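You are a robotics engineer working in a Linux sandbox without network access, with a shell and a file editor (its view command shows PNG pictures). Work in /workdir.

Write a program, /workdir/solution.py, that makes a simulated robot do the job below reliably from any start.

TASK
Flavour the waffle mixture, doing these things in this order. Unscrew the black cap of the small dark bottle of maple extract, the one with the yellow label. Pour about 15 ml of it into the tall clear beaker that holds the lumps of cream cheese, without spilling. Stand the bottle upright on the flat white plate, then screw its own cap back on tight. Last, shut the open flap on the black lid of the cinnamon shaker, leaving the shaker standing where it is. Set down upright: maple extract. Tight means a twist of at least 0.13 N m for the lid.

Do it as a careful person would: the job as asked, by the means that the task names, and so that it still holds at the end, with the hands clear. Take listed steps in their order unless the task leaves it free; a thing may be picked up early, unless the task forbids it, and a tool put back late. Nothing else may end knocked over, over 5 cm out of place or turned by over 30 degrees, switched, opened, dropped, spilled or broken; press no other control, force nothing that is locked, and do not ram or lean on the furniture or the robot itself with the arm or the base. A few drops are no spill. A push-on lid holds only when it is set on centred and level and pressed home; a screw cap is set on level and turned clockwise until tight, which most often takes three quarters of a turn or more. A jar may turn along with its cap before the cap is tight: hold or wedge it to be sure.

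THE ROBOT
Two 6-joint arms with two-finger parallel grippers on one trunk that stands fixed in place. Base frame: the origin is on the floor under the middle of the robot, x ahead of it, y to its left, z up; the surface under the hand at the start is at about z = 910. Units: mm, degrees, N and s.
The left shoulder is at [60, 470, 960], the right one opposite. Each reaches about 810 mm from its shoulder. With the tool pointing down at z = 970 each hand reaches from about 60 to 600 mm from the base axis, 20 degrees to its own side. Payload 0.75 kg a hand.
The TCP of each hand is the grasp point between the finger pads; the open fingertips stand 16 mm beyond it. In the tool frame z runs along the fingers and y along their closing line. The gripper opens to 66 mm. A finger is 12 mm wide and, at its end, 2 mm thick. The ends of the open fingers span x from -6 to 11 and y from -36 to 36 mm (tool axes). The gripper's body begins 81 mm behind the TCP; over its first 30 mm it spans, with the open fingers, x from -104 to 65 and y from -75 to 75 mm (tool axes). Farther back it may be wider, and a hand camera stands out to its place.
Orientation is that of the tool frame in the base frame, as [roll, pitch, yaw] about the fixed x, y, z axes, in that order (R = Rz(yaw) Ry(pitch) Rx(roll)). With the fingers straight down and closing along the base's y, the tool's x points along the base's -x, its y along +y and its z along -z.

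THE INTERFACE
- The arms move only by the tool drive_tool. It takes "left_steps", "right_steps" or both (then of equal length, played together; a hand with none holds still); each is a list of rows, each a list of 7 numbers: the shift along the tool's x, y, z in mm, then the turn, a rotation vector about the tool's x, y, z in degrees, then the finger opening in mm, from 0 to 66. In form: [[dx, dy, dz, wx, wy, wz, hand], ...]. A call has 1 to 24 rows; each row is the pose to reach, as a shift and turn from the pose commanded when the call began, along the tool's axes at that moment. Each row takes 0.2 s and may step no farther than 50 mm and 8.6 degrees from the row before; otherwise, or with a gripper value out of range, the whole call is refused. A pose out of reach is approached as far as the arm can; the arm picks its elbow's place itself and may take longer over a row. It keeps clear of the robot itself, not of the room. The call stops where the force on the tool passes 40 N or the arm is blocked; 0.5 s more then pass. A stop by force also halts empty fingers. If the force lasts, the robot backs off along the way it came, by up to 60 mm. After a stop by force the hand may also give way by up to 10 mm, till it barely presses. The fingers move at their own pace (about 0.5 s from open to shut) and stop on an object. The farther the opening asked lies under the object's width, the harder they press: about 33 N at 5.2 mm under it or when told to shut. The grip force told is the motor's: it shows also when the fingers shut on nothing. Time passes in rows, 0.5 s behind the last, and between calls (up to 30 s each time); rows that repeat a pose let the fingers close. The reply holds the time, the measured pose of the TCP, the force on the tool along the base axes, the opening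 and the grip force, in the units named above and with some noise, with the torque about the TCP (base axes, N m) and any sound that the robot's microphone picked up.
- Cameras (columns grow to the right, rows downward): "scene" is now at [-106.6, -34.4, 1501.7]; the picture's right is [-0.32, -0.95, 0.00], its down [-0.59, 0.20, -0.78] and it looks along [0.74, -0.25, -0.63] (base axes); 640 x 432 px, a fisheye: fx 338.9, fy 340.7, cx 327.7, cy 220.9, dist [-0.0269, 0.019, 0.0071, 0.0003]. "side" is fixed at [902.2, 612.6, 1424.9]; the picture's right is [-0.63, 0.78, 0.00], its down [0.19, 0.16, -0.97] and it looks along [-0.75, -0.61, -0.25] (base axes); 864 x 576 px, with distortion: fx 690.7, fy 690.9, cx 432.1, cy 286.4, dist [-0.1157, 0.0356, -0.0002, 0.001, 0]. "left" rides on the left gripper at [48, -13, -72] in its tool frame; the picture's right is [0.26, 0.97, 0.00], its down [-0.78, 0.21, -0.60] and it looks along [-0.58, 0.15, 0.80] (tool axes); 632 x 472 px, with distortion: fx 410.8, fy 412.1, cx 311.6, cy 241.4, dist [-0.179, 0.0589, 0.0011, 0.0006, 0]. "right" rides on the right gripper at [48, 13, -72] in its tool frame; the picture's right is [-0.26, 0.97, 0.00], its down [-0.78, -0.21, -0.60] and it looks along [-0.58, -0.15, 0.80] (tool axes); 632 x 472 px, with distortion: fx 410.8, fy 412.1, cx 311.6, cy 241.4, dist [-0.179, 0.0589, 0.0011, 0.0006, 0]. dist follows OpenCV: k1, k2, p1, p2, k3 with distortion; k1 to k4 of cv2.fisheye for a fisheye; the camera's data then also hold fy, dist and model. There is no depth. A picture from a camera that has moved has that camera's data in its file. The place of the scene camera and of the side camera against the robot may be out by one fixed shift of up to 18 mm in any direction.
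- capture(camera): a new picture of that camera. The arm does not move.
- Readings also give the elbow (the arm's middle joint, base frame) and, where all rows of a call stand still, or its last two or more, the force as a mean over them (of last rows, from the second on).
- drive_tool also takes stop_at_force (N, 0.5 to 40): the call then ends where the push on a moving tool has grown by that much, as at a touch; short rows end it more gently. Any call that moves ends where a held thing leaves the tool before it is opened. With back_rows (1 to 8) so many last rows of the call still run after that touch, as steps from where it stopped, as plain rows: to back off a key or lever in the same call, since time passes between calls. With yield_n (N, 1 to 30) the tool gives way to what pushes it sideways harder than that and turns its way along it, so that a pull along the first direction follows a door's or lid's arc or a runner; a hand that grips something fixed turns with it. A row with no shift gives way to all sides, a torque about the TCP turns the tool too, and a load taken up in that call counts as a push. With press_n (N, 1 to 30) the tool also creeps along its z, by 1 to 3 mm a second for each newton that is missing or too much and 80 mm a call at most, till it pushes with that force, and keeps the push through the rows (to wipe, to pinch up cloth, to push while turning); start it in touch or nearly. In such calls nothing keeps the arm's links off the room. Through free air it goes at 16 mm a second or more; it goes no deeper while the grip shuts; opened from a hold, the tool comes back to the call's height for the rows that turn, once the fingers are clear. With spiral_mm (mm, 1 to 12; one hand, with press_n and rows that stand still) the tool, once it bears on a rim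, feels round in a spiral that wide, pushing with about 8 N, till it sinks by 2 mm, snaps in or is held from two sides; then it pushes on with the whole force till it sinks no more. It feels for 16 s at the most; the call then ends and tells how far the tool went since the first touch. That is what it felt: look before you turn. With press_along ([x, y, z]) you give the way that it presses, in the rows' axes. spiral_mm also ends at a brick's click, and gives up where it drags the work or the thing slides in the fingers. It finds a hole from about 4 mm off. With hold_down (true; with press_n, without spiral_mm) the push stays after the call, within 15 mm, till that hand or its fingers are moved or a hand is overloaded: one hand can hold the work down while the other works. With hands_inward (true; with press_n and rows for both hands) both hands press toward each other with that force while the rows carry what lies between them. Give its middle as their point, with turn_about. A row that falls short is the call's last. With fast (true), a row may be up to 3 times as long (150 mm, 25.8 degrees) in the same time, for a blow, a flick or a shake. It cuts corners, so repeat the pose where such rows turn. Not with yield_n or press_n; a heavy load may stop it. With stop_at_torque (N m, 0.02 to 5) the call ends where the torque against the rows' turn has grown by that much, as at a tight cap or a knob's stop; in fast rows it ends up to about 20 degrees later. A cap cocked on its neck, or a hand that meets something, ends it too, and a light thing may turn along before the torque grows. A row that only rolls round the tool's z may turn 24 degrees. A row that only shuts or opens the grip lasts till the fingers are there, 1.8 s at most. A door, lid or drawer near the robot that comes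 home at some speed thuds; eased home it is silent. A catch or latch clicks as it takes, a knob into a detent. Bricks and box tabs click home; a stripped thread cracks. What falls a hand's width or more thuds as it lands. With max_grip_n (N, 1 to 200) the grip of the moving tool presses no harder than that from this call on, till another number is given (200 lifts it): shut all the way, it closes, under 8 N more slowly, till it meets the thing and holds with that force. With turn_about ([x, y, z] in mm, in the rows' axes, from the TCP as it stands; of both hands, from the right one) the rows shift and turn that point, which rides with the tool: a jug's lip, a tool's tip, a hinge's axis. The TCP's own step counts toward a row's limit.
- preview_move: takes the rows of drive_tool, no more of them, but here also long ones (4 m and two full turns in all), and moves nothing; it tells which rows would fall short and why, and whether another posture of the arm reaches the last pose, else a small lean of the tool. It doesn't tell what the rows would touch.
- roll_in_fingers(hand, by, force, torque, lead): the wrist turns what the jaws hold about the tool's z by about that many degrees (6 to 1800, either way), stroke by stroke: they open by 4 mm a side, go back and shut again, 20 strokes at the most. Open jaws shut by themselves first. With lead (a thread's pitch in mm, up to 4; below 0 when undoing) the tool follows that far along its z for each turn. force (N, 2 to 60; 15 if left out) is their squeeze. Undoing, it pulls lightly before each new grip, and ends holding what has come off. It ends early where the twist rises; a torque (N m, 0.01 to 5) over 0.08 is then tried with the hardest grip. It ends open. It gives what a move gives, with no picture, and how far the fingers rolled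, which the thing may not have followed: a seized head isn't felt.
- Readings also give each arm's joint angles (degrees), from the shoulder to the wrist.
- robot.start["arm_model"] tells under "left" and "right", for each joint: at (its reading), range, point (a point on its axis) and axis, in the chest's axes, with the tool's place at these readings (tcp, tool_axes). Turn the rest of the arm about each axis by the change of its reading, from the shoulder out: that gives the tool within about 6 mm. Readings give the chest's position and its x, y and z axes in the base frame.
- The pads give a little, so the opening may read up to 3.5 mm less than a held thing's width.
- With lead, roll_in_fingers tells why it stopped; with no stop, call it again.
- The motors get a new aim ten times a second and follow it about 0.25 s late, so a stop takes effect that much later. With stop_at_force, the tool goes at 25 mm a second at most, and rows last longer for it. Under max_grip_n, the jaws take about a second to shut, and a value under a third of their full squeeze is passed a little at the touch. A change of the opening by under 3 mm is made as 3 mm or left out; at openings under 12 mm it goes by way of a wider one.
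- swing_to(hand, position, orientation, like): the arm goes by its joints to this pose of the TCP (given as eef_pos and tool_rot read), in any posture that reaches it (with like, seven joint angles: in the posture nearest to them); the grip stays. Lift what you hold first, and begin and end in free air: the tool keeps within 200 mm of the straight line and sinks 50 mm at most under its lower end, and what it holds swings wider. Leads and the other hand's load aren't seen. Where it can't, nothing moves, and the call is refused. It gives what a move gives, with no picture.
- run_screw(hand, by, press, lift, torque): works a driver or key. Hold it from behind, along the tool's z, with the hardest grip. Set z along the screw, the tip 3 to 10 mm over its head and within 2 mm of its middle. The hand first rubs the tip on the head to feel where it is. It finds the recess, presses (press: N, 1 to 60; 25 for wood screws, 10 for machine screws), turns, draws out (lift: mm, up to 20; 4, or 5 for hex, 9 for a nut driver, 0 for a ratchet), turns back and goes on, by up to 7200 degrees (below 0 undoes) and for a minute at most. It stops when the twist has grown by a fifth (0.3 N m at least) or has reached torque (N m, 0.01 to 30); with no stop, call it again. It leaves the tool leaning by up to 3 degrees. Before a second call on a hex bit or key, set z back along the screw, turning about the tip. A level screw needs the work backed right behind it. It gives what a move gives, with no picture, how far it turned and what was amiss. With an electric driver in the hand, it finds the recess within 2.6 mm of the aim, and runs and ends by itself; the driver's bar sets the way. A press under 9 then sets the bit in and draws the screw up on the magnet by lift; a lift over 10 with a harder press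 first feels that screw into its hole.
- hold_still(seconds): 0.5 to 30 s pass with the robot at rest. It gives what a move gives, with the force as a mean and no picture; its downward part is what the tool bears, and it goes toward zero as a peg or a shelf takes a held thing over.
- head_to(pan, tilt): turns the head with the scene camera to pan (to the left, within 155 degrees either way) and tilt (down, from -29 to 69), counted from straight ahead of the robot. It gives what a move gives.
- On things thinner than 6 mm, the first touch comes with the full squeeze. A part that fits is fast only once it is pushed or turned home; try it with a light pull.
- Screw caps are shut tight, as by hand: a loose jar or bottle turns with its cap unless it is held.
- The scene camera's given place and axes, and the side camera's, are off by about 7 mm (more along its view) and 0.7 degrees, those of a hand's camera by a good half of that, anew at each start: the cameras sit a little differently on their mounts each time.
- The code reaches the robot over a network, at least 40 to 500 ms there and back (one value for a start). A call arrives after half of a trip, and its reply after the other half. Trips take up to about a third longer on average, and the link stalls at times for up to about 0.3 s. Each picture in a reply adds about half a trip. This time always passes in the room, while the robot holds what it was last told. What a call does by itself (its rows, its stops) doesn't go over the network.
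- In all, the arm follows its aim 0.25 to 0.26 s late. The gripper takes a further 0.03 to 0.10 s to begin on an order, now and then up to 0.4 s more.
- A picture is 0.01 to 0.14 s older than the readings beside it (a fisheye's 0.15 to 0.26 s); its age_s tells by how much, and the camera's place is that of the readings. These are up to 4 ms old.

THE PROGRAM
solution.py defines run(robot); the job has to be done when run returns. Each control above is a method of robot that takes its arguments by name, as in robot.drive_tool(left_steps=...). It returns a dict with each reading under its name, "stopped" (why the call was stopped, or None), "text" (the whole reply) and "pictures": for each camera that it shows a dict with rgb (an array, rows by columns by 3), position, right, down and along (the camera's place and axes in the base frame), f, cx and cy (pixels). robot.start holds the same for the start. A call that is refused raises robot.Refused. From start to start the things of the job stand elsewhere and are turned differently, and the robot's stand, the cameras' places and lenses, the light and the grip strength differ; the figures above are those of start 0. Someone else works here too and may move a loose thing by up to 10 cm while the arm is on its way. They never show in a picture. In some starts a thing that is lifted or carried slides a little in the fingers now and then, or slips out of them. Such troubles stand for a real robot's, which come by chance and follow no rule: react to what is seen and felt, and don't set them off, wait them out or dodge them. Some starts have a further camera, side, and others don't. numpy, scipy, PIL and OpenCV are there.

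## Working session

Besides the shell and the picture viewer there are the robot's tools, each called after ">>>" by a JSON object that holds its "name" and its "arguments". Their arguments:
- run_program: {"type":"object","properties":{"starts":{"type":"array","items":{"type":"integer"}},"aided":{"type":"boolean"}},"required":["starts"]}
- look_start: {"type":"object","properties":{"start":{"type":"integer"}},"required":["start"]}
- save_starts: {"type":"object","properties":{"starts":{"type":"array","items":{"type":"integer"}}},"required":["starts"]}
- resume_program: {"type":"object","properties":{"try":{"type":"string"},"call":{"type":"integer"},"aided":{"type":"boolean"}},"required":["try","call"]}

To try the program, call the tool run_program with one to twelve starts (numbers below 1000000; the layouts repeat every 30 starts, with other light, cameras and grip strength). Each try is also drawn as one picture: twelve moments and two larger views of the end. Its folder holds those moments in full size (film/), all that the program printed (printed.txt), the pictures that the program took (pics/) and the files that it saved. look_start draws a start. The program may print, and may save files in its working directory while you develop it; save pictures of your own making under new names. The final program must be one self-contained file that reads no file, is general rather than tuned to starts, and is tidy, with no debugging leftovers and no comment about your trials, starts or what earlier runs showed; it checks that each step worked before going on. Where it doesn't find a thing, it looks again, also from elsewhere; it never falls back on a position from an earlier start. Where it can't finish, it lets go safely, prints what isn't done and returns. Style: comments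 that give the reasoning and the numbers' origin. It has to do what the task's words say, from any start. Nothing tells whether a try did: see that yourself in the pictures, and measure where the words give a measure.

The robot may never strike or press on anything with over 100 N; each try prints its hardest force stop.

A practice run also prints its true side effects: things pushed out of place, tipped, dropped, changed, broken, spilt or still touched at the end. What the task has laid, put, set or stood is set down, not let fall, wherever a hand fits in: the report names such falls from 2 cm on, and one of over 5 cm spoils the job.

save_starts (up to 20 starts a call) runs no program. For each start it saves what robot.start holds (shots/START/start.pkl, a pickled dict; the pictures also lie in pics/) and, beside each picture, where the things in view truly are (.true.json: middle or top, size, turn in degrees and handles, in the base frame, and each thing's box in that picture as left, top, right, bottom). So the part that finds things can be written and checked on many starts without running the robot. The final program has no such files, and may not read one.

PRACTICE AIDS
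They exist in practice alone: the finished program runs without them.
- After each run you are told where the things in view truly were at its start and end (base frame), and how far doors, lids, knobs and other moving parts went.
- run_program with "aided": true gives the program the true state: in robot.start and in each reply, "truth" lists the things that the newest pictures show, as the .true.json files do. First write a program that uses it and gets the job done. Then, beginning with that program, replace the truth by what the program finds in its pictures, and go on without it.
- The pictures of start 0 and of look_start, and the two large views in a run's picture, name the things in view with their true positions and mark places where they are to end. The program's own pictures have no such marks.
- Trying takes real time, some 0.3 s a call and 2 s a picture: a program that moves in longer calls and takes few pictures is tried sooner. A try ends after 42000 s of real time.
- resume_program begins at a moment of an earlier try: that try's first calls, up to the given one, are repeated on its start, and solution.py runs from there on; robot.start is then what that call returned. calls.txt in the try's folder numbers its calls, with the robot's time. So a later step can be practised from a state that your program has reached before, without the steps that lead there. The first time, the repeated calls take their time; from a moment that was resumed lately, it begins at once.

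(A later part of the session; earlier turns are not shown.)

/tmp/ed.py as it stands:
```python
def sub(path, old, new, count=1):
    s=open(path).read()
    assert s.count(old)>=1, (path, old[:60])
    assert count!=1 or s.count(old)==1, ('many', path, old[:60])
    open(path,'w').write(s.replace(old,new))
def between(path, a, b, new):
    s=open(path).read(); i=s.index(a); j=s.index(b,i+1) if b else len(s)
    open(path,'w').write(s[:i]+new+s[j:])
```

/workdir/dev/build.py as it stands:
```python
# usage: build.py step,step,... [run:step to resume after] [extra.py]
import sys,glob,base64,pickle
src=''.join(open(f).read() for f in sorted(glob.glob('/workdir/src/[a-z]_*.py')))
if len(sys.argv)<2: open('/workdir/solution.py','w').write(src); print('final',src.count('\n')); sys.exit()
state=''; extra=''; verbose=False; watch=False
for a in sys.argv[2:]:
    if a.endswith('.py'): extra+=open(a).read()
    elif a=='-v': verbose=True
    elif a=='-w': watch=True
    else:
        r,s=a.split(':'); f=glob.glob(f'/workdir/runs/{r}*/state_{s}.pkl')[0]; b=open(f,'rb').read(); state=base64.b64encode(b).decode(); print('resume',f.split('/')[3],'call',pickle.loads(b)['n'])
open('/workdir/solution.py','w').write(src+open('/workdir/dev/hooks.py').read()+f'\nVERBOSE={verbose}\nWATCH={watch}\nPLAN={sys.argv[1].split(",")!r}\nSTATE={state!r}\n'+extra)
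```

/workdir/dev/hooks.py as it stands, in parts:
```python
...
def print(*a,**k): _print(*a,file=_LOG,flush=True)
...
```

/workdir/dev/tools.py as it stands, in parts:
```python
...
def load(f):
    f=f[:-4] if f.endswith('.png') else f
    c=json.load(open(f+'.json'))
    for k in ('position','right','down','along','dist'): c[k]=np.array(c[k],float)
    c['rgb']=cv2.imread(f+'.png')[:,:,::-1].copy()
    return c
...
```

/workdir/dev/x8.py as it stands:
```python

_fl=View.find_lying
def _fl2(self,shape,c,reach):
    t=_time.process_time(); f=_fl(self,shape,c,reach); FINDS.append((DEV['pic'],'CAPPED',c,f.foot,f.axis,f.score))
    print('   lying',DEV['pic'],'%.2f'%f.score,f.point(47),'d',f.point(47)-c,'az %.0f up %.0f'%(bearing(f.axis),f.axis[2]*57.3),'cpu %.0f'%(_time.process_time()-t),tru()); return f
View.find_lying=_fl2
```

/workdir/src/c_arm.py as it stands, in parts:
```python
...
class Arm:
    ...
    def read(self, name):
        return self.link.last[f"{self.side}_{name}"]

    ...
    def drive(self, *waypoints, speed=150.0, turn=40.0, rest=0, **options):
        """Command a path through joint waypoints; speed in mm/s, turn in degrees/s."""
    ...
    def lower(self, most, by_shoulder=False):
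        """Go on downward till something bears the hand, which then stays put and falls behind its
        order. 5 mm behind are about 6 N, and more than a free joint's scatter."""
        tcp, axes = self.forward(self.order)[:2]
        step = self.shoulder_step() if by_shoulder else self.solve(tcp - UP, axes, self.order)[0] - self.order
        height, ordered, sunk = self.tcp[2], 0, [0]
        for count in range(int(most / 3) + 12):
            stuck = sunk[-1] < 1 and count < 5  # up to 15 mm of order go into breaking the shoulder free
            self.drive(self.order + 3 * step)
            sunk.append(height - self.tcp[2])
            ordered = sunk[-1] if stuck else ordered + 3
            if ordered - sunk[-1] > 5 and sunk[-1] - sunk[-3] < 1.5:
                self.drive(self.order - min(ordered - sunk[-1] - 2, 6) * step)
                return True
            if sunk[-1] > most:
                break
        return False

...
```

```bash
cd /workdir; cat > /tmp/lw.py <<'E'
import pickle,numpy as np,collections
np.set_printoptions(precision=0,suppress=True,linewidth=220)
O=pickle.load(open('/tmp/lowers.pkl','rb'))
by=collections.defaultdict(list)
for o in O: by[o[1]].append(o)
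for step,L in by.items():
    print(step,len(L))
    # largest force rise over min-so-far during free descent (steps with dz>2 subsequently)
    rises=[];ends=[]
    for run,_,k,ok,Z,F,el in L:
        dz=-np.diff(Z)
        # free portion: up to last step with dz>2
        free=[i for i in range(len(dz)) if dz[i]>2.0]
        if not free: continue
        last=free[-1]+1
        base=np.median(F[1:last+1])
        rises.append((F[:last+1].max()-base,run,k,el,base))
        ends.append(F.max()-base)
    rises.sort(reverse=True)
    print('  top free rises',[(round(a,1),b,c,round(d),round(e,1)) for a,b,c,d,e in rises[:8]])
    print('  end rise pct',np.percentile(ends,[0,5,25,50,75,95,100]))
    print('  base pct',np.percentile([r[4] for r in rises],[0,5,25,50,75,95,100]))
E
python3 /tmp/lw.py
```

```text
deep 4
  top free rises [(np.float64(4.3), '/045_start17', 31, 102, np.float64(5.0)), (np.float64(0.8), '/045_start46', 40, 116, np.float64(7.0)), (np.float64(0.7), 's/045_start0', 37, 116, np.float64(6.2)), (np.float64(0.7), '/045_start16', 34, 116, np.float64(7.0))]
  end rise pct [12. 12. 13. 14. 14. 14. 14.]
  base pct [5. 5. 6. 7. 7. 7. 7.]
fetch_bottle 67
  top free rises [(np.float64(5.3), 's/046_start0', 75, 109, np.float64(6.2)), (np.float64(3.7), '/060_start49', 106, 66, np.float64(1.9)), (np.float64(3.6), '/048_start45', 33, 114, np.float64(5.4)), (np.float64(2.8), '/060_start49', 65, 57, np.float64(2.4)), (np.float64(1.9), '/058_start76', 37, 116, np.float64(7.0)), (np.float64(1.9), '/060_start49', 142, 122, np.float64(6.3)), (np.float64(1.9), '/058_start70', 40, 136, np.float64(6.3)), (np.float64(1.8), '/046_start46', 38, 115, np.float64(6.8))]
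  end rise pct [ 3.  5.  6.  8. 11. 14. 15.]
  base pct [2. 5. 6. 6. 7. 7. 7.]
park_cap 80
  top free rises [(np.float64(5.8), '061_start105', 117, 106, np.float64(6.4)), (np.float64(5.8), '064_start129', 99, 105, np.float64(6.8)), (np.float64(4.4), '/049_start45', 92, 105, np.float64(6.3)), (np.float64(3.8), '064_start123', 120, 112, np.float64(6.8)), (np.float64(3.1), '064_start127', 79, 106, np.float64(6.5)), (np.float64(3.0), '/059_start93', 105, 114, np.float64(7.0)), (np.float64(2.2), '061_start121', 104, 106, np.float64(6.3)), (np.float64(2.2), '/049_start43', 71, 106, np.float64(6.5))]
  end rise pct [ 2. 12. 13. 15. 16. 19. 23.]
  base pct [2. 6. 6. 6. 7. 7. 8.]
stand_on_plate 62
  top free rises [(np.float64(10.4), '/058_start69', 209, 115, np.float64(6.7)), (np.float64(7.3), 's/046_start7', 111, 123, np.float64(6.0)), (np.float64(6.7), '/058_start61', 212, 97, np.float64(5.4)), (np.float64(6.6), '/047_start32', 192, 114, np.float64(6.4)), (np.float64(6.0), '064_start120', 193, 104, np.float64(6.1)), (np.float64(6.0), '/047_start31', 204, 97, np.float64(5.2)), (np.float64(5.8), '064_start127', 177, 127, np.float64(27.0)), (np.float64(4.9), '/059_start94', 150, 121, np.float64(5.6))]
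  end rise pct [ 0.  5. 13. 14. 16. 19. 21.]
  base pct [ 3.  3.  5.  6.  6.  7. 27.]
set_cap_on 115
  top free rises [(np.float64(7.6), '064_start131', 247, 56, np.float64(-0.5)), (np.float64(7.6), '061_start109', 243, 62, np.float64(-0.5)), (np.float64(7.4), '061_start109', 274, 60, np.float64(-0.5)), (np.float64(7.2), '/046_start46', 229, 79, np.float64(-5.6)), (np.float64(6.6), '/059_start76', 277, 80, np.float64(-3.8)), (np.float64(6.6), '059_start103', 213, 105, np.float64(1.4)), (np.float64(6.1), '064_start120', 254, 94, np.float64(-0.9)), (np.float64(6.0), '/059_start94', 192, 110, np.float64(-6.0))]
  end rise pct [ 2.  3.  6.  8. 11. 13. 18.]
  base pct [-6. -3. -1.  1.  2.  5.  7.]
fetch_cap 91
  top free rises [(np.float64(12.6), '/047_start41', 288, 53, np.float64(-6.4)), (np.float64(10.9), '/058_start49', 501, 62, np.float64(-3.5)), (np.float64(7.7), '/047_start41', 254, 55, np.float64(-6.3)), (np.float64(7.6), '/047_start34', 224, 111, np.float64(1.6)), (np.float64(7.3), '/058_start61', 364, 86, np.float64(-4.1)), (np.float64(7.2), '/058_start75', 260, 84, np.float64(-4.8)), (np.float64(6.6), '/047_start39', 288, 106, np.float64(0.8)), (np.float64(6.4), '/058_start49', 450, 60, np.float64(-5.7))]
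  end rise pct [ 2.  3.  6.  9. 11. 16. 21.]
  base pct [-7. -6. -3. -0.  3.  5.  7.]
shut_flap 56
  top free rises [(np.float64(2.5), '/058_start69', 359, 99, np.float64(3.7)), (np.float64(2.4), '064_start128', 406, 112, np.float64(5.4)), (np.float64(2.0), '/059_start76', 365, 117, np.float64(6.6)), (np.float64(2.0), '061_start121', 389, 92, np.float64(4.4)), (np.float64(1.5), '064_start123', 339, 109, np.float64(4.7)), (np.float64(1.4), '061_start104', 287, 103, np.float64(4.8)), (np.float64(1.4), '/061_start99', 376, 99, np.float64(4.0)), (np.float64(1.4), '/059_start97', 290, 112, np.float64(5.5))]
  end rise pct [1. 2. 3. 4. 5. 6. 9.]
  base pct [4. 4. 5. 5. 6. 6. 7.]
shove 1
  top free rises []Traceback (most recent call last):
  File "/tmp/lw.py", line 21, in <module>
    print('  end rise pct',np.percentile(ends,[0,5,25,50,75,95,100]))
                           ~~~~~~~~~~~~~^^^^^^^^^^^^^^^^^^^^^^^^^^^^
    return _quantile_unchecked(
        a, q, axis, out, overwrite_input, method, keepdims, weights)
    return _ureduce(a,
                    func=_quantile_ureduce_func,
    ...<5 lines>...
                    overwrite_input=overwrite_input,
                    method=method)
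    r = func(a, **kwargs)
    result = _quantile(arr,
                       quantiles=q,
    ...<2 lines>...
                       out=out,
                       weights=wgt)
    slices_having_nans = np.isnan(arr[-1, ...])
                                  ~~~^^^^^^^^^
IndexError: index -1 is out of bounds for axis 0 with size 0
```

```bash
cd /workdir; cp -r src src_bak_0700; cat > /tmp/e.py <<'E'
exec(open('/tmp/ed.py').read())
sub('src/c_arm.py','''order. 5 mm behind are about 6 N, and more than a free joint's scatter."""''','''order. 5 mm behind are about 6 N, and more than a free joint's scatter. Where the load slides
        up between the fingers instead, the force tells; sinking freely it reads about 7 N."""''')
sub('src/c_arm.py','''            if ordered - sunk[-1] > 5 and sunk[-1] - sunk[-3] < 1.5:
                self.drive(self.order - min(ordered - sunk[-1] - 2, 6) * step)
''','''            if (ordered - sunk[-1] > 5 and sunk[-1] - sunk[-3] < 1.5) or self.read("force")[2] > 20:
                self.drive(self.order - np.clip(ordered - sunk[-1] - 2, 1, 6) * step)
''')
E
python3 /tmp/e.py; grep -n -A20 "def lower" src/c_arm.py; python3 dev/build.py stand_on_plate,cap_bottle 064_start127:pour dev/x4.py dev/x8.py dev/x12.py
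```

```text
319:    def lower(self, most, by_shoulder=False):
320-        """Go on downward till something bears the hand, which then stays put and falls behind its
321-        order. 5 mm behind are about 6 N, and more than a free joint's scatter. Where the load slides
322-        up between the fingers instead, the force tells; sinking freely it reads about 7 N."""
323-        tcp, axes = self.forward(self.order)[:2]
324-        step = self.shoulder_step() if by_shoulder else self.solve(tcp - UP, axes, self.order)[0] - self.order
325-        height, ordered, sunk = self.tcp[2], 0, [0]
326-        for count in range(int(most / 3) + 12):
327-            stuck = sunk[-1] < 1 and count < 5  # up to 15 mm of order go into breaking the shoulder free
328-            self.drive(self.order + 3 * step)
329-            sunk.append(height - self.tcp[2])
330-            ordered = sunk[-1] if stuck else ordered + 3
331-            if (ordered - sunk[-1] > 5 and sunk[-1] - sunk[-3] < 1.5) or self.read("force")[2] > 20:
332-                self.drive(self.order - np.clip(ordered - sunk[-1] - 2, 1, 6) * step)
333-                return True
334-            if sunk[-1] > most:
335-                break
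336-        return False
337-
338-    def push(self, more, roll=0.0):
339-        """Push straight down by so many newtons more. Ordering a lower place would also push
resume 064_start127 call 127
```

```bash
cd /workdir; cat src/b_vision.py
```

```text
# ------------------------------------------------------------------------------------ vision
# Every thing of the job is a body of revolution. It is found by laying its outline over the
# picture and asking each piece of the outline for the kind of edge that belongs there.

DARK, YELLOW, TAN, GREY, GLASSY, WHITE = range(6)  # what lies on the inner side of an edge


class Shape:
    """profile: (radius, height, edge kind of the stretch that begins there), from the foot up.
    rings: (radius, height, kind, side, arc), level circles whose inner side is above (-1), below
    (1) or toward the axis (0), seen within arc degrees of their nearest point.
    filling: rates what lies inside the outline, from 0 to 1."""

    def __init__(self, profile, rings=(), step=2.5, filling=None):
        self.profile = np.array([p[:2] for p in profile], float).reshape(-1, 2)
        self.kinds = [p[2] for p in profile]
        self.rings, self.step, self.filling = rings, step, filling
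        self.middle = max([p[1] for p in list(profile) + list(rings)]) / 2
        self.known = {}

    def outline(self, out, up):
        """Points, outward directions and kinds of the edges seen from (out, 0, up)."""
        key = (round(math.degrees(math.atan2(up - self.middle, out))),
               round(20 * math.log(math.hypot(out, up - self.middle))))
            self.known[key] = self.trace(np.array([max(out, 1.0), 0.0, up]))

    def trace(self, eye):
        parts = []

        def add(radius, height, angle, tangent, outward, kind):
            """tangent and outward are given as (radial, around, up)."""
            radius, height, angle = np.broadcast_arrays(radius, height, angle)
            c, s = np.cos(angle), np.sin(angle)
            turned = [np.column_stack([v[0] * c - v[1] * s, v[0] * s + v[1] * c, v[2] + 0 * c])
                      for v in (tangent, outward)]
            parts.append((np.column_stack([radius * c, radius * s, height]), *turned,
                          np.full(len(c), kind)))

        def around(radius):
            return np.linspace(-np.pi, np.pi, 2 * int(np.pi * radius / self.step), endpoint=False)

        runs = np.diff(self.profile, axis=0)
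        normals = unit(runs[:, ::-1] * [1, -1])
        for i, (run, normal) in enumerate(zip(runs, normals)):
            radius, height = self.profile[i]
            if self.kinds[i] is None:
                continue
            # A cone's limb lies where its normal is square to the line of sight.
            grazing = normal[0] * radius + normal[1] * (height - eye[2])
            if abs(grazing) < abs(normal[0] * eye[0]):
                count = max(1, int(norm(run) / self.step))
                along = (np.arange(count) + 0.5) / count
                for side in (-1, 1):
                    add(radius + along * run[0], height + along * run[1],
                        side * math.acos(grazing / (normal[0] * eye[0])),
                        (run[0], 0, run[1]), (normal[0], 0, normal[1]), self.kinds[i])
            # A convex corner shows where only one of its two faces looks at the eye.
            if i and runs[i - 1, 0] * run[1] > runs[i - 1, 1] * run[0]:
                angle = around(radius)
                before, after = (n[0] * (eye[0] * np.cos(angle) - radius) + n[1] * (eye[2] - height)
                                 for n in (normals[i - 1], normal))
                mean = normals[i - 1] + normal
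                add(radius, height, angle[before * after < 0], (0, 1, 0), (mean[0], 0, mean[1]),
                    self.kinds[i])
        limbs = sum(len(part[0]) for part in parts)
        for radius, height, kind, side, arc in self.rings:
            angle = around(radius)
            add(radius, height, angle[np.abs(angle) <= math.radians(arc)], (0, 1, 0),
                (1 - abs(side), 0, side), kind)

        points, tangents, outward, kinds = map(np.concatenate, zip(*parts))
        sight = unit(eye - points)
        across = unit(np.cross(tangents, sight))
        across *= np.sign((across * outward).sum(1))[:, None]
        painted = np.arange(len(points)) >= limbs
        seen = np.ones(len(points), bool)
        if len(self.profile):  # drop edges that have the body itself before or behind them
            ray = points[:, None] + sight[:, None] * np.arange(-90, 90, 1.5)[:, None]
            heights = self.profile[:, 1] + 1e-6 * np.arange(len(self.profile))
            wall = np.interp(ray[..., 2], heights, self.profile[:, 0], left=0, right=0)
            inside = np.hypot(ray[..., 0], ray[..., 1]) < wall - 0.4
            seen = ~inside[:, 61:].any(1) & (painted | ~inside.any(1))
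        return points[seen], across[seen], kinds[seen]


def ring(radius, height, angles):
    return np.array([heading(a) * radius + UP * height for a in angles])


def middle_of(values):
    """The median along the last axis, with unseen values counted as low."""
    return np.median(np.nan_to_num(values, nan=-9), -1)


def ramp(value, bad, good):
    return np.clip((value - bad) / (good - bad), 0.1, 1)


def holds_cheese(view, place):
    """Pale, slightly warm lumps fill the lowest 40 mm of the beaker, over its cold grey foot.
    The wooden board is far warmer than either."""
    lumps = place(np.vstack([ring(12, 28, range(0, 360, 60)), ring(18, 22, (-50, 0, 50))]))
    foot = place(ring(41, 4, range(-60, 61, 20)))
    warmth = np.nan_to_num(view.at(view.warmth, lumps))
    warmer = middle_of(warmth) + middle_of(-view.at(view.warmth, foot))
    beside = np.nan_to_num(view.at(view.warmth, place(ring(60, 0, range(-105, 106, 15)))))
    return (ramp(warmer, -0.03, 0.03) * ramp(np.sort(warmth)[..., -3], 0.2, 0.14)
            * ramp((beside < 0.08).mean(-1), 0.4, 0.9)
            * ramp(middle_of(view.at(view.light, lumps)), 0.25, 0.45))


def stands_free(view, place):
    """From afar, a pot among the cords has much the beaker's edges, but no bare counter round it."""
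    beside = view.at(view.light, place(ring(60, 0, range(-105, 106, 15))))
    return holds_cheese(view, place) * ramp(middle_of(beside), 0.8, 1.0)


def is_plate(view, place):
    """The plate is pale all over, and its near rim casts a shadow, which a paper does not."""
    face = place(np.vstack([ring(35, 8, range(0, 360, 45)), ring(70, 15, range(0, 360, 20))]))
    pale = (view.at(view.light, face) > 0.7) & (view.at(view.warmth, face) < 0.08)
    rim, under = (view.at(view.light, place(ring(radius, 19, range(-50, 51, 10)))) for radius in (76, 91))
    return ramp(pale.mean(-1), 0, 0.7) * ramp(middle_of(1 - under / (rim + 0.01)), 0, 0.12)


# Sizes are measured from pictures of the things themselves.
BOTTLE_RADIUS, BOTTLE_HEIGHT, CAPPED_HEIGHT, CAP_HEIGHT = 20.0, 91.0, 94.0, 18.0
GLASS = [(0, 0, DARK), (17.6, 0, DARK), (20.1, 2.5, DARK), (20.1, 6.3, YELLOW), (20.1, 55.2, DARK),
         (18.7, 61.6, DARK), (15.1, 65.6, DARK), (11.9, 69.5, DARK), (8.5, 74, DARK)]
LABEL = [(20.1, 6.3, YELLOW, -1, 65), (20.1, 55.2, YELLOW, 1, 65)]
CAPPED = Shape(GLASS + [(8.5, 76.3, DARK), (11.3, 76.3, DARK), (11.3, 93, DARK), (10.3, 94, DARK),
                        (0, 94, None)], LABEL)
UNCAPPED = Shape(GLASS + [(8.5, 91, DARK), (0, 91, None)], LABEL + [(20.1, 55.2, DARK, -1, 80)], 1.5)
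LABELLED = Shape([(20.1, 6.3, YELLOW), (20.1, 55.2, None)], LABEL)  # shows among black fingers too
CAP = Shape([(0, 0, DARK), (11.3, 0, DARK), (11.3, 16.8, DARK), (10.3, 17.8, DARK), (0, 17.8, None)],
            step=1.5)
CAP_TOP = Shape([], [(10.8, CAP_HEIGHT, DARK, 0, 180)], 1.5)  # darker than the cap's wall and the fingers
BEAKER_RADIUS, BEAKER_HEIGHT = 58.0, 190.0  # with the spout
BEAKER, DISTANT_BEAKER = (Shape([(36.4, 26, GLASSY), (44, 118, None)], [(51.2, 1, GREY, 0, 110)], 4, filling)
                          for filling in (holds_cheese, stands_free))
PLATE_FLOOR = 7.0
PLATE = Shape([], [(83.5, 19, WHITE, 0, 180)], 6, is_plate)
PLATE_RIM = Shape([], PLATE.rings, 4)
SHAKER_RADIUS, SHAKER_HEIGHT, FLAP_LENGTH = 31.0, 131.0, 33.0
SHAKER = Shape([(0, 0, TAN), (30.5, 2, TAN), (30.5, 98, None), (31, 106, DARK), (31, 130, DARK),
                (0, 130, None)], [(31, 106, DARK, -1, 65)], step=4)
LID = Shape([(0, -24, DARK), (31, -24, DARK), (31, 0, DARK), (0, 0, None)])  # from its top down
# A finger's outline, as seen from its hand's camera: the far edge, the tip and the outer near
# edge. Each is two ends in tool axes, with y counted outward from the pad, and its outer side.
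FINGER = [((-1.5, 0.2, 14), (-14.9, 3.8, -24), (-1, 0, 0)), ((1, 0, 16), (7, 0, 16), (0, 0, 1)),
          ((9.5, 3.1, 14), (16.2, 17.2, -19), (0, 1, 0))]


class Found:
    def __init__(self, foot, axis, score):
        self.foot, self.axis, self.score = foot, axis, score

    def point(self, height):
        return self.foot + self.axis * height


class View:
    """One picture with its camera, and a map for each kind of edge."""

    def __init__(self, picture):
        self.camera = picture
        self.eye = np.array(picture["position"], float)
        self.axes = np.array([picture[k] for k in ("right", "down", "along")], float)
        self.focal = float(picture["f"])
        # Colours count relative to the brightest third of the picture, which is the pale
        # counter or wall: that takes out the exposure and the colour cast.
        rgb = cv2.GaussianBlur(np.asarray(picture["rgb"], np.float32), (0, 0), 0.7)
        sparse = rgb[::4, ::4].reshape(-1, 3)
        pale = sparse[sparse.min(1) >= np.percentile(sparse.min(1), 70)]
        self.rgb = rgb / np.maximum(np.median(pale, axis=0), 20)
        r, g, b = cv2.split(self.rgb)
        self.light, self.warmth = self.rgb.mean(2), (r - b) / (r + b + 0.3)
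        # Faint edges are sought among pale things alone, or any cord would outshine them.
        faint = np.where(self.light > 0.3, np.log(self.light + 0.05), np.nan).astype(np.float32)
        # Each map is scaled so that a plain edge of its kind is a step of about 1.
        self.maps = {DARK: -2.5 * np.sqrt(np.minimum(self.rgb.max(2), 1) + 0.03),
                     YELLOW: 12 * np.maximum((g - b) / (g + b + 0.15)
                                             - 1.2 * np.maximum(r - g, 0) / (r + g + 0.15), 0),
                     TAN: 7 * self.warmth, GREY: -8 * faint, GLASSY: -12 * faint, WHITE: 10 * faint}

    def project(self, points):
        x, y, z = np.moveaxis((points - self.eye) @ self.axes.T, -1, 0)
        k = self.camera["dist"]
        if self.camera["model"] == "fisheye":
            radius = np.hypot(x, y) + 1e-9
            angle = np.arctan2(radius, z)
            s = angle * angle
            scale = angle * (1 + s * (k[0] + s * (k[1] + s * (k[2] + s * k[3])))) / radius
            u, v = x * scale, y * scale
        else:
            x, y = x / np.maximum(z, 1e-3), y / np.maximum(z, 1e-3)
            s = np.minimum(x * x + y * y, 2.5)
            scale = 1 + s * (k[0] + s * (k[1] + s * k[4]))
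            u = x * scale + 2 * k[2] * x * y + k[3] * (s + 2 * x * x)
            v = y * scale + k[2] * (s + 2 * y * y) + 2 * k[3] * x * y
        return np.stack([self.focal * u + self.camera["cx"],
                         self.camera["fy"] * v + self.camera["cy"]], -1)

    def finger_offset(self, tcp, axes, gap):
        """How far, in tool axes, the hand's own fingers seem to be from their place; and a score."""
        points, across = [], []
        for side, line in itertools.product((-1, 1), FINGER):
            start, end, outward = np.array(line) * [1, side, 1] @ axes.T
            points.append(tcp + side * gap / 2 * axes[:, 1] + np.linspace(start, end, 16))
            normal = unit(np.cross(end - start, self.eye - points[-1]))
            across.append(normal * np.sign(normal @ outward)[:, None])
        points = np.concatenate(points)
        across = self.lay(points, np.concatenate(across))[1]
        offset = np.zeros(3)
        for step, count, cap in ((1.5, 10, 1), (0.4, 5, 1), (0.12, 5, 9)):
            grid = offset + step * np.array(list(itertools.product(range(-count, count + 1), repeat=3)))
            strength = np.nan_to_num(self.edges(self.project(points + (grid @ axes.T)[:, None]), across[None],
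                                                np.full(len(points), DARK), 3 * step + 1))
            best = np.argmax(np.clip(strength, -0.5, cap).mean(1))
            offset = grid[best]
        return offset, float((strength[best] > 0.3).mean())

    def hide_fingers(self, tcp, axes, gap):
        """Blank the hand's own fingers: two wedges that widen from the tips backward."""
        height, width = self.rgb.shape[:2]
        c = self.camera
        pixels = np.stack(np.meshgrid(np.arange(1.5, width, 4), np.arange(1.5, height, 4)), -1)
        lens = np.array([[c["f"], 0, c["cx"]], [0, c["fy"], c["cy"]], [0, 0, 1]], float)
        plane = cv2.undistortPoints(pixels.reshape(-1, 1, 2), lens, np.array(c["dist"], float))[:, 0]
        rays = unit(np.column_stack([plane, np.ones(len(plane))])) @ self.axes @ axes
        x, y, z = ((self.eye - tcp) @ axes + rays[:, None] * np.arange(20, 125, 2)[:, None]).T
        back, out = 17 - z, np.abs(y) - gap / 2
        hit = ((back > 0) & (out > 0.1 * back - 1) & (out < 3 + 0.43 * back)
               & (x > -1 - 0.35 * back) & (x < 9 + 0.21 * back)).any(0)
        hit = cv2.dilate(hit.reshape(pixels.shape[:2]).astype(np.uint8), np.ones((3, 3)))
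        hidden = cv2.resize(hit, (width, height), interpolation=cv2.INTER_NEAREST) > 0
        for image in (self.light, self.warmth, self.maps[DARK]):
            image[hidden] = np.nan

    @staticmethod
    def sample(image, pixels):
        """Values at an array of pixel places; NaN where nothing is seen."""
        places = np.clip(pixels, -9, 9999).astype(np.float32).reshape(-1, pixels.shape[-2], 2)
        values = cv2.remap(image, places, None, cv2.INTER_LINEAR, borderValue=(math.nan,) * 4)
        return values.reshape(pixels.shape[:-1] + image.shape[2:])

    def at(self, image, points):
        return self.sample(image, self.project(points))

    def edges(self, pixels, across, kinds, width):
        """How well an edge of each point's kind lies at pixels[..., point, :]."""
        strength = np.zeros(pixels.shape[:-1], np.float32)
        for kind in np.unique(kinds):
            here = pixels[..., kinds == kind, :]
            step = across[..., kinds == kind, :] * width
            strength[..., kinds == kind] = (self.sample(self.maps[kind], here - step)
                                            - self.sample(self.maps[kind], here + step))
        return strength

    def lay(self, points, outward):
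        pixels = self.project(points)
        return pixels, unit(self.project(points + 0.1 * outward) - pixels)

    def rate(self, shape, place, strength, kinds):
        """One score in 0..1: every kind of edge has to be there, and enough of it in sight."""
        score = 1.0
        for kind in np.unique(kinds):
            part = np.clip(strength[..., kinds == kind], -0.5, 1)
            seen = np.maximum(np.isfinite(part).sum(-1), 0.5 * part.shape[-1])
            score = score * np.maximum(np.nansum(part, -1) / seen, 0.01)
        return score ** (1 / len(np.unique(kinds))) * (shape.filling(self, place) if shape.filling else 1)

    def frame(self, foot, axis):
        """Axes at a thing's foot: toward the eye, sideways, along its axis."""
        toward = unit(self.eye - foot - ((self.eye - foot) @ axis) * axis)
        return np.array([toward, np.cross(axis, toward), axis])

    def search(self, shape, centre, axis, reach, rise, allowed, count):
        """The best few places within reach of centre across the axis, and rise along it."""
        frame = self.frame(centre, axis)
        out, _, up = frame @ (self.eye - centre)
        pixel = math.hypot(out, up - shape.middle) / self.focal  # mm that one pixel spans
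        step = max(2 * pixel, reach / 85, 1.5)
        feet, scores = [], []
        for distance in np.arange(max(out - reach, step), out + reach, step):
            angle = np.arange(-np.pi, np.pi, step / distance)
            toward = np.outer(np.cos(angle), frame[0]) + np.outer(np.sin(angle), frame[1])
            level = self.eye - up * axis - distance * toward
            keep = (np.linalg.norm(level - centre, axis=1) <= reach) & allowed(level)
            if not keep.any():
                continue
            toward, level = toward[keep], level[keep]
            frames = np.stack([toward, np.cross(axis, toward), axis + 0 * toward], 1)
            for lift in np.linspace(-rise, rise, 2 * int(rise / max(step, 4)) + 1) if rise > step else [0]:
                points, outward, kinds = shape.outline(distance, up - lift)
                feet.append(level + lift * axis)

                def place(local):
                    return local @ frames + feet[-1][:, None]

                pixels, across = self.lay(place(points[::2]), outward[::2] @ frames)
                strength = self.edges(pixels, across, kinds[::2], max(1.6, 0.8 * step / pixel))
                scores.append(self.rate(shape, place, strength, kinds[::2]))
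        if not feet:
            return []
        feet, scores, best = np.concatenate(feet), np.concatenate(scores), []
        for _ in range(count):
            best.append(feet[np.argmax(scores)])
            scores[np.linalg.norm(feet - best[-1], axis=1) < 3 * step + 2] = 0
        return best

    def fit(self, shape, foot, axis, lean, rise):
        """Move the outline onto the nearest edges. lean (degrees) and rise (mm) tell how far the
        axis and the height may plausibly be off."""
        foot0, axis0 = foot, axis
        pixel = norm(self.eye - foot - axis * shape.middle) / self.focal
        widest, width = min(10.0, 2 + 3 / pixel), 1.4 + 0.3 / pixel
        for span in (*np.geomspace(widest, 2.5, 5), 2.5, 0):
            frame = self.frame(foot, axis)
            local, outward, kinds = shape.outline(*(frame @ (self.eye - foot))[::2])
            points = foot + local @ frame
            pixels, across = self.lay(points, outward @ frame)
            if not span:
                strength = self.edges(pixels, across, kinds, width)
                return Found(foot, axis, float(self.rate(shape, lambda p: foot + p @ frame, strength, kinds)))
            offsets = np.arange(-span, span + 0.01, 0.25)
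            strength = np.nan_to_num(self.edges(pixels + offsets[:, None, None] * across, across[None],
                                                kinds, 0.8 * width))
            peak = np.argmax(strength * np.exp(-0.5 * (offsets[:, None] / span) ** 2), 0)
            weight = np.clip(strength[peak, np.arange(len(peak))], 0, 1)
            # Five small motions: three shifts and two leans about the middle.
            arm = local - [0, 0, shape.middle]
            motions = [*frame, *(np.outer(arm[:, 2], frame[i]) - np.outer(arm[:, i], axis) for i in (0, 1))]
            slopes = np.array([((self.project(points + 0.001 * m) - pixels) * across).sum(1) / 0.001
                               for m in motions]).T
            stiffness = (2 / np.array([40, 40, rise, math.radians(lean), math.radians(lean)])) ** 2
            home = np.r_[frame @ (foot0 - foot), frame[:2] @ (axis0 - axis)]
            change = np.zeros(5)
            for scale in np.geomspace(span, 0.7, 6):
                w = weight / (1 + ((offsets[peak] - slopes @ change) / scale) ** 2)
                change = np.linalg.solve(slopes.T @ (slopes * w[:, None]) + np.diag(stiffness),
                                         slopes.T @ (w * offsets[peak]) + stiffness * home)
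            middle = foot + axis * shape.middle + change[:3] @ frame
            axis = unit(axis + change[3:] @ frame[:2])
            foot = middle - axis * shape.middle

    def find(self, shape, centre, reach, axis=UP, lean=3.0, rise=12.0, allowed=lambda feet: True):
        starts = self.search(shape, np.asarray(centre, float), axis, reach, rise, allowed, 4)
        fits = [self.fit(shape, foot, axis, lean, rise or 1.0) for foot in starts]
        return max(fits, key=lambda f: f.score, default=Found(centre, axis, 0.0))

    def find_lying(self, shape, centre, reach):
        """A thing on its side, pointing any way, with its middle level with centre and within reach."""
        pixel = norm(self.eye - centre) / self.focal
        step = max(2 * pixel, 2.0)
        grid = np.array([(x, y, 0) for x, y in itertools.product(np.arange(-reach, reach, step), repeat=2)])
        fits = []
        for axis in map(heading, range(0, 360, 15)):
            foot = centre - shape.middle * axis
            frame = self.frame(foot, axis)
            points, outward, kinds = (part[::3] for part in shape.outline(*(frame @ (self.eye - foot))[::2]))
            pixels, across = self.lay(foot + grid[:, None] + points @ frame, outward @ frame)
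            scores = self.rate(shape, None, self.edges(pixels, across, kinds, 0.8 * step / pixel), kinds)
            fits.append(self.fit(shape, foot + grid[np.argmax(scores)], axis, lean=4, rise=20))
        return max(fits, key=lambda f: f.score)
```

>>> {"name": "resume_program", "arguments": {"try": "064_start127", "call": 127, "aided": true}}

```text
start 127: the program ran to its end; ended at 399 s after 146 calls; force stops 0; side effects: none; picture: runs/065_start127/film.png
truly, at the start (base frame, mm): maple extract bottle middle [374.0, -193.0, 955.0], turned -5.0 degrees; mixing beaker middle [416.0, 36.0, 1005.0], turned 116.0 degrees; side plate middle [329.0, -374.0, 920.0], turned 100.0 degrees; cinnamon shaker flap middle [379.0, 180.0, 1055.0], turned to 88.0 degrees (shut 0.0, open 110.0); tongs middle [514.0, -431.0, 925.0], turned -90.0 degrees; cinnamon shaker cap middle [380.0, 180.0, 1029.0], turned -90.0 degrees; lid middle [374.0, -193.0, 995.0], turned -5.0 degrees; cereal bowl middle [564.0, 377.0, 962.0], turned -90.0 degrees; blender beater disc middle [575.0, -517.0, 940.0], turned to -0.0 degrees (shut 0.0, open 360.0); cinnamon shaker middle [380.0, 180.0, 972.0], turned -90.0 degrees; stick blender middle [575.0, -341.0, 940.0], turned -90.0 degrees; blender button middle [575.0, -232.0, 969.0], slid to -0.0 (shut 0.0, open 3.0)
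truly, at the end (base frame, mm): maple extract bottle middle [324.0, -377.0, 962.0], turned 132.0 degrees; mixing beaker middle [416.0, 36.0, 1005.0], turned 116.0 degrees; side plate middle [329.0, -374.0, 920.0], turned 100.0 degrees; cinnamon shaker flap middle [379.0, 180.0, 1055.0], turned to 88.0 degrees (shut 0.0, open 110.0); lid middle [324.0, -377.0, 1002.0], turned -165.0 degrees; tongs middle [514.0, -431.0, 925.0], turned -90.0 degrees; cinnamon shaker cap middle [380.0, 180.0, 1029.0], turned -90.0 degrees; blender beater disc middle [575.0, -517.0, 940.0], turned to -0.0 degrees (shut 0.0, open 360.0); cereal bowl middle [564.0, 377.0, 962.0], turned -90.0 degrees; cinnamon shaker middle [380.0, 180.0, 972.0], turned -90.0 degrees; stick blender middle [575.0, -341.0, 940.0], turned -90.0 degrees; blender button middle [575.0, -232.0, 969.0], slid to -0.0 (shut 0.0, open 3.0)
truly, parts that move: cinnamon shaker flap turns from 0 (shut) to 110 (open) degrees: 88 at the start, 88 to 88 on the way, 88 at the end; blender beater disc turns from 0 (shut) to 360 (open) degrees: -0 at the start, -0 to -0 on the way, -0 at the end; blender button slides from 0 (shut) to 3 (open) mm: -0 at the start, -0 to -0 on the way, -0 at the end; left gadget drawer slides from 0 (shut) to 360 (open) mm: 0 at the start, 0 to 0 on the way, 0 at the end; cutlery drawer slides from 0 (shut) to 360 (open) mm: 0 at the start, 0 to 0 on the way, 0 at the end; right gadget drawer slides from 0 (shut) to 360 (open) mm: 0 at the start, 0 to 0 on the way, 0 at the end
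```

```bash
cd /workdir; grep -v "^   find\|^      band" runs/065_start127/log.txt | cut -c1-200 | head -40; python3 dev/sum.py 65
```

```text
   centred UNCAPPED calls 9 moved [ -2.7   1.3 -10.2] miss [1.4 0.1 1.5] lean [-0.3  0.2] sc 0.49
   fingers 0 149 right [ 109.2  -33.3 1022.5] q [ 83.4  15.2  77.1   0.4  86.6 -90.3] lead [-0.3 -1.6  0.3  0.7 -0.3 -0.2] gap 39.0 F [1.6, 12.3, 4.3] T -0.03
   fingers 66 150 left [114.2 -27.8 993.8] q [ 83.2  12.7 131.2  -1.8 -52.9   5.6] lead [-0.2 -0.6 -0.3 -0.4 -0.2  0.2] gap 65.5 F [1.6, 1.4, 0.2] T -0.02
   load slid 0.2 [ 0.  -0.3 46.4] [ -0.2   0.4 -57.3] maple  [111.0, -29.0, 1015.0] y-53.0 t1 | rel 53
   handed back 154 241.9 [ 109.5  -34.4 1021.6] maple  [111.0, -29.0, 1015.0] y-53.0 t1 | lid [411.0, -627.0, 919.0] y0.0 t0 | rel 53
   lower 171 True [ 316.4 -380.6  991.9] by [  1.2   2.4 -28.1] 
   fingers 66 172 right [ 317.3 -377.8  961.7] q [ 19.1 -12.8 123.2   1.   69.5  -0.2] lead [-0.2  0.3  0.6  0.2 -0.3 -0.3] gap 66.0 F [-0.1, 0.5, 3.6] T 0.01
   stood [ 318.  -377.7  917.4]
   centred UNCAPPED calls 4 moved [  5.2   1.3 -11.6] miss [ 1.5  0.7 -0.3] lean [-0.1  0.8] sc 0.43
== stand_on_plate call 179 t 274.8 real 128 maple  [325.0, -374.0, 962.0] y152.0 t0 | lid [411.0, -627.0, 919.0] y0.0 t0 | rel -152
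   fingers 0 187 right [ 405.4 -634.3  927.5] q [-25.3   9.5 103.9  -0.1  66.9   0.4] lead [ 0.1  0.2  0.4 -0.2 -0.3 -0. ] gap 21.8 F [1.1, -0.5, 5.9] T 0.06
   fingers 33 188 right [ 405.  -634.   927.2] q [-25.4   9.4 104.   -0.   66.8   0.3] lead [ 0.2  0.2  0.2 -0.3 -0.3  0.1] gap 32.8 F [1.0, 0.0, 4.0] T 0.04
   fingers 0 190 right [ 404.8 -634.4  927. ] q [-25.3   9.5 103.9  -0.3  67.  -89.5] lead [ 0.1  0.1  0.4 -0.1 -0.4 -0.1] gap 21.5 F [-4.7, 1.3, 2.4] T -0.07
   hang_cap 16.1
   seen_depth 17.8
   seen_depth 17.7
   hang_cap 15.9
   mouth moved [ 0.1  0.6 -0. ]
   lower 210 True [ 323.4 -380.2 1029.8] by [  3.1   1.5 -16.7] 
   fingers 66 211 right [ 326.4 -378.7 1012.8] q [  19.5  -12.   112.3   -0.7   82.3 -164.3] lead [-0.2  0.6  0.4  0.4 -0.3 -0.1] gap 66.0 F [-0.1, 0.2, 4.5] T 0.0
   seated depth 16.1
== set_cap_on 212 maple  [323.0, -376.0, 962.0] y152.0 t0 | lid [323.0, -376.0, 1005.0] y120.0 t0 | rel -32
   mouth err [ 0.3 -0.5]
   centred CAPPED calls 10 moved [-5.7 -1.8  7.5] miss [ 0.7 -0.5  0. ] lean [0.  0.2] sc 0.39
   fingers 0 224 right [ 320.3 -380.4 1018.8] q [  19.2  -15.   113.9   -0.3   81.3 -164.5] lead [-0.2  0.4 -0.   0.5 -0.1 -0.1] gap 21.8 F [-4.9, -3.4, 0.2] T 0.02
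   bear 225 12 F [-2.3, 1.4, 7.8] T -0.05 [ 320.3 -380.4 1018.7] q6 -165 lean [-0.2 -0.3] 
   bear 226 12 F [0.7, -1.1, 13.3] T 0.02 [ 320.4 -380.4 1018.6] q6 -165 lean [-0.2 -0.3] 
   bear 227 12 F [-0.1, -0.3, 10.3] T 0.01 [ 320.3 -380.4 1018.6] q6 -164 lean [-0.3 -0.3] 
   bear 228 12 F [-1.1, -2.2, 10.8] T 0.05 [ 320.3 -380.3 1018.6] q6 -164 lean [-0.2 -0.3] 
   bear 229 12 F [-2.5, -2.3, 10.4] T 0.05 [ 320.  -380.4 1018. ] q6 -125 lean [-0.3 -0.4] 
   bear 230 12 F [-2.1, -2.9, 14.8] T 0.06 [ 319.8 -380.4 1017.6] q6 -85 lean [-0.4 -0.4] 
   bear 231 12 F [4.3, -1.1, 18.6] T 0.02 [ 319.8 -380.  1017.4] q6 -45 lean [-0.5 -0.3] 
   bear 232 12 F [4.3, 2.1, 12.5] T 0.06 [ 319.5 -379.4 1017. ] q6 -5 lean [-0.5 -0.1] 
   bear 233 12 F [-1.9, 1.7, 3.0] T 0.07 [ 319.6 -379.1 1016.7] q6 35 lean [-0.5 -0.2] 
   bear 234 12 F [1.5, 1.9, 13.3] T 0.06 [ 319.7 -379.1 1016.3] q6 75 lean [-0.5 -0.1] 
   bear 235 12 F [0.9, 1.2, 8.0] T 0.09 [ 319.4 -378.6 1016.1] q6 115 lean [-0.6  0. ] 
   bear 236 12 F [0.9, 0.2, 12.5] T 0.12 [ 320.9 -379.5 1015.8] q6 155 lean [-0.2 -0.2] 
   bear 237 12 F [-0.1, -0.2, 9.2] T 0.1 [ 321.  -380.6 1015.6] q6 165 lean [-0.3 -0.5] 
   fingers 66 239 right [ 320.8 -380.3 1015.6] q [ 19.2 -14.7 114.2  -0.2  80.9 164.9] lead [-0.2  0.1 -0.3  0.4  0.3 -0.1] gap 65.8 F [2.9, 0.8, 2.8] T 0.04
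   centred CAPPED calls 6 moved [ 1.4 -2.3  0.9] miss [ 1.1 -0.3  0.7] lean [-0.7  0.2] sc 0.48
065_start127 | slid0.2 | stood 917.4 | hc16.1 | sd17.8 | sd17.7 | hc15.9 | true16.1 | mouth err [ 0.3 -0.5] | TURN 265 | landings 1 | low {'UNCAPPED': 0.28, 'LABELLED': 0.75, 'PLATE_RIM': 0.65, 'CAP': 0.73, 'CAP_TOP': 0.39, 'CAPPED': 0.39} | == cap_bottle call 273 t 398.5 real 160 
```

```bash
cd /workdir; cat dev/scpour.py | head -60; cat dev/hooks.py; grep -l " ml" runs/*/log.txt runs/*/printed.txt 2>/dev/null | head; grep -n " ml" dev/*.py | head
```

```text
exec(open('/workdir/dev/fake.py').read())
import re
def scene_pics(run):
    C,F=pickle.load(open(run+'/log.pkl','rb')); have={c[0] for c in C}; L=pickle.load(open(run+'/looks.pkl','rb')); hand={l['n'] for l in L}
    ns=[n for n in range(1,max(have)+1) if n not in have and n not in hand]
    return dict(zip(ns,pics(run,'scene'))),C,F,L
ims=[]
for s in (31,32,33,34,35,36,37,38,39,41):
    run=f'/workdir/runs/047_start{s}'; S,C,F,L=scene_pics(run)
    first=next(f for f in F if f[0][1]=='right' and f[1]=='BEAKER'); n=max(k for k in S if k<first[0][0]); c=load(S[n])
    l=next(l for l in L if l['n']==first[0][0]); b=np.array(l['truth']['maple extract bottle']['centre'])
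    im,o,sc=crop(c['rgb'],proj(c,b)[0]+[0,15],65,300); ims.append(label(im,f'{s} {n}'))
montage(ims,5,'/workdir/m1.png')

# ======== development harness
FINAL=run
import pickle, base64, time as _time, traceback
np.set_printoptions(precision=1,suppress=True,linewidth=200)
_LOG=open('log.txt','w'); _print=print
def print(*a,**k): _print(*a,file=_LOG,flush=True)
DEV=dict(n=0,truth={},pic=None)
_call=Link.call
def _c(self,name,**kw):
    r=_call(self,name,**kw); DEV['n']+=1
    if 'clock' in r: DEV['t']=r['clock']
    for t in r.get('truth',[]) or []: DEV['truth'][t['name']]=t
    if r.get('stopped'): print('   STOP',DEV['n'],r['stopped'])
    for l in r['text'].split('\n'):
        if (name!='capture' or 'heard' in l) and not l.startswith(('left_','right_','clock','chest','head ','stops so far','stopped in')) and l.strip() and 'joints allow' not in l: print('    >',DEV['n'],l[:200])
    if name=='capture': DEV['pic']=(DEV['n'],kw['camera'])
    if 'clock' in r: CALLS.append((DEV['n'],name,{k:v for k,v in r.items() if k not in('pictures','text','truth')}))
    return r
CALLS=[]
Link.call=_c
SHAPES={id(v):k for k,v in list(globals().items()) if isinstance(v,Shape)}
FINDS=[]
_find=View.find
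def _f(self,shape,centre,reach,*a,**k):
    f=_find(self,shape,centre,reach,*a,**k)
    FINDS.append((DEV['pic'],SHAPES.get(id(shape)),np.array(centre),f.foot,f.axis,f.score))
    if DEV['pic'][1]!='scene' or VERBOSE: print('   find',DEV['pic'],SHAPES.get(id(shape)),'%.2f'%f.score,f.foot,'d',f.foot-centre,'lean',f.axis[:2]*57.3)
    return f
View.find=_f
_al=Arm.look
def _al2(self):
    v=_al(self); LOOKS.append(dict(n=DEV['n'],side=self.side,pos=np.array(v.camera['position']),eye=v.eye,vaxes=v.axes,tcp=self.tcp,axes=self.axes,gap=self.gap,truth=dict(DEV['truth']))); return v
LOOKS=[]
Arm.look=_al2
def tru(*names):
    T=DEV['truth']; out=[]
    for n in names or ('maple extract bottle','lid'):
        if n in T: out.append('%s %s y%s t%s'%(n[:6],T[n]['centre'],T[n].get('yaw'),T[n].get('tilt')))
    if 'lid' in T and 'maple extract bottle' in T: out.append('rel %d'%((T['lid']['yaw']-T['maple extract bottle']['yaw']+180)%360-180))
    return ' | '.join(out)
def show(a,tag=''): print('  ',tag,DEV['n'],a.side,a.tcp,'q',a.joints,'lead',a.order-a.joints,'gap',a.gap,'F',a.read('force'),'T',a.read('wrist_torque')[2])
_sf=Arm.set_fingers
def _s(self,o): _sf(self,o); show(self,'fingers %d'%o)
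Arm.set_fingers=_s
_bd=Arm.bear_down
def _b(self,f,roll=0.):
    r=_bd(self,f,roll)
    if WATCH: self.link.look('scene')
    print('   bear',DEV['n'],f,'F',self.read('force'),'T',self.read('wrist_torque')[2],self.tcp,'q6 %.0f'%self.joints[5],'lean',self.axes[:2,2]*57.3,tru('maple extract bottle') if WATCH else ''); return r
Arm.bear_down=_b
_lo=Arm.lower
def _l(self,*a,**k):
    t=self.tcp
    if WATCH: self.link.look('scene'); print('      before',tru())
    r=_lo(self,*a,**k)
    if WATCH: self.link.look('scene')
    print('   lower',DEV['n'],r,t,'by',self.tcp-t,tru() if WATCH else ''); return r
Arm.lower=_l
def freeze(job):
    def enc(v):
        if isinstance(v,Arm): return ('@arm',v.side)
        if isinstance(v,Found): return ('@found',v.foot,v.axis,v.score)
        if isinstance(v,dict): return {enc(k):enc(x) for k,x in v.items()}
        return v
    return dict(job={k:enc(v) for k,v in job.__dict__.items() if k not in('link','left','right')},
        arms={a.side:{k:enc(v) for k,v in a.__dict__.items() if k!='link'} for a in (job.left,job.right)},last={k:v for k,v in job.link.last.items() if k not in('pictures','truth')},n=DEV['n'])
def thaw(robot,st):
    job=Job.__new__(Job); job.link=Link(robot)
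    if 'clock' not in robot.start: job.link.last=st['last']
    def dec(v):
        if isinstance(v,tuple) and len(v) and isinstance(v[0],str) and v[0]=='@arm': return getattr(job,v[1])
        if isinstance(v,tuple) and len(v) and isinstance(v[0],str) and v[0]=='@found': return Found(*v[1:])
        if isinstance(v,dict): return {dec(k):dec(x) for k,x in v.items()}
        return v
    for s,d in st['arms'].items():
        a=Arm.__new__(Arm); a.__dict__.update({k:dec(v) for k,v in d.items()}); a.link=job.link; setattr(job,s,a)
    job.__dict__.update({k:dec(v) for k,v in st['job'].items()}); DEV['n']=st['n']
    return job
def run(robot):
    job=thaw(robot,pickle.loads(base64.b64decode(STATE))) if STATE else Job(robot)
    try:
        for name in PLAN:
            t=_time.time()
            (getattr(job,name) if hasattr(job,name) else lambda: globals()[name](job))()
            print('==',name,'call',DEV['n'],'t',DEV.get('t'),'real %d'%(_time.time()-t),tru())
            pickle.dump(freeze(job),open('state_%s.pkl'%name,'wb'))
    except Exception:
        print("FAIL",name,[(f.name,f.lineno) for f in traceback.extract_tb(__import__("sys").exc_info()[2])][1:],traceback.format_exc().split("\n")[-2]); _print(traceback.format_exc()[-80:]); show(job.left); show(job.right)
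        for c in ('scene','left','right'): job.link.look(c)
    pickle.dump((CALLS,FINDS),open('log.pkl','wb')); pickle.dump(LOOKS,open('looks.pkl','wb'))
runs/055_start65/log.txt
runs/055_start66/log.txt
runs/055_start67/log.txt
runs/055_start74/log.txt
```

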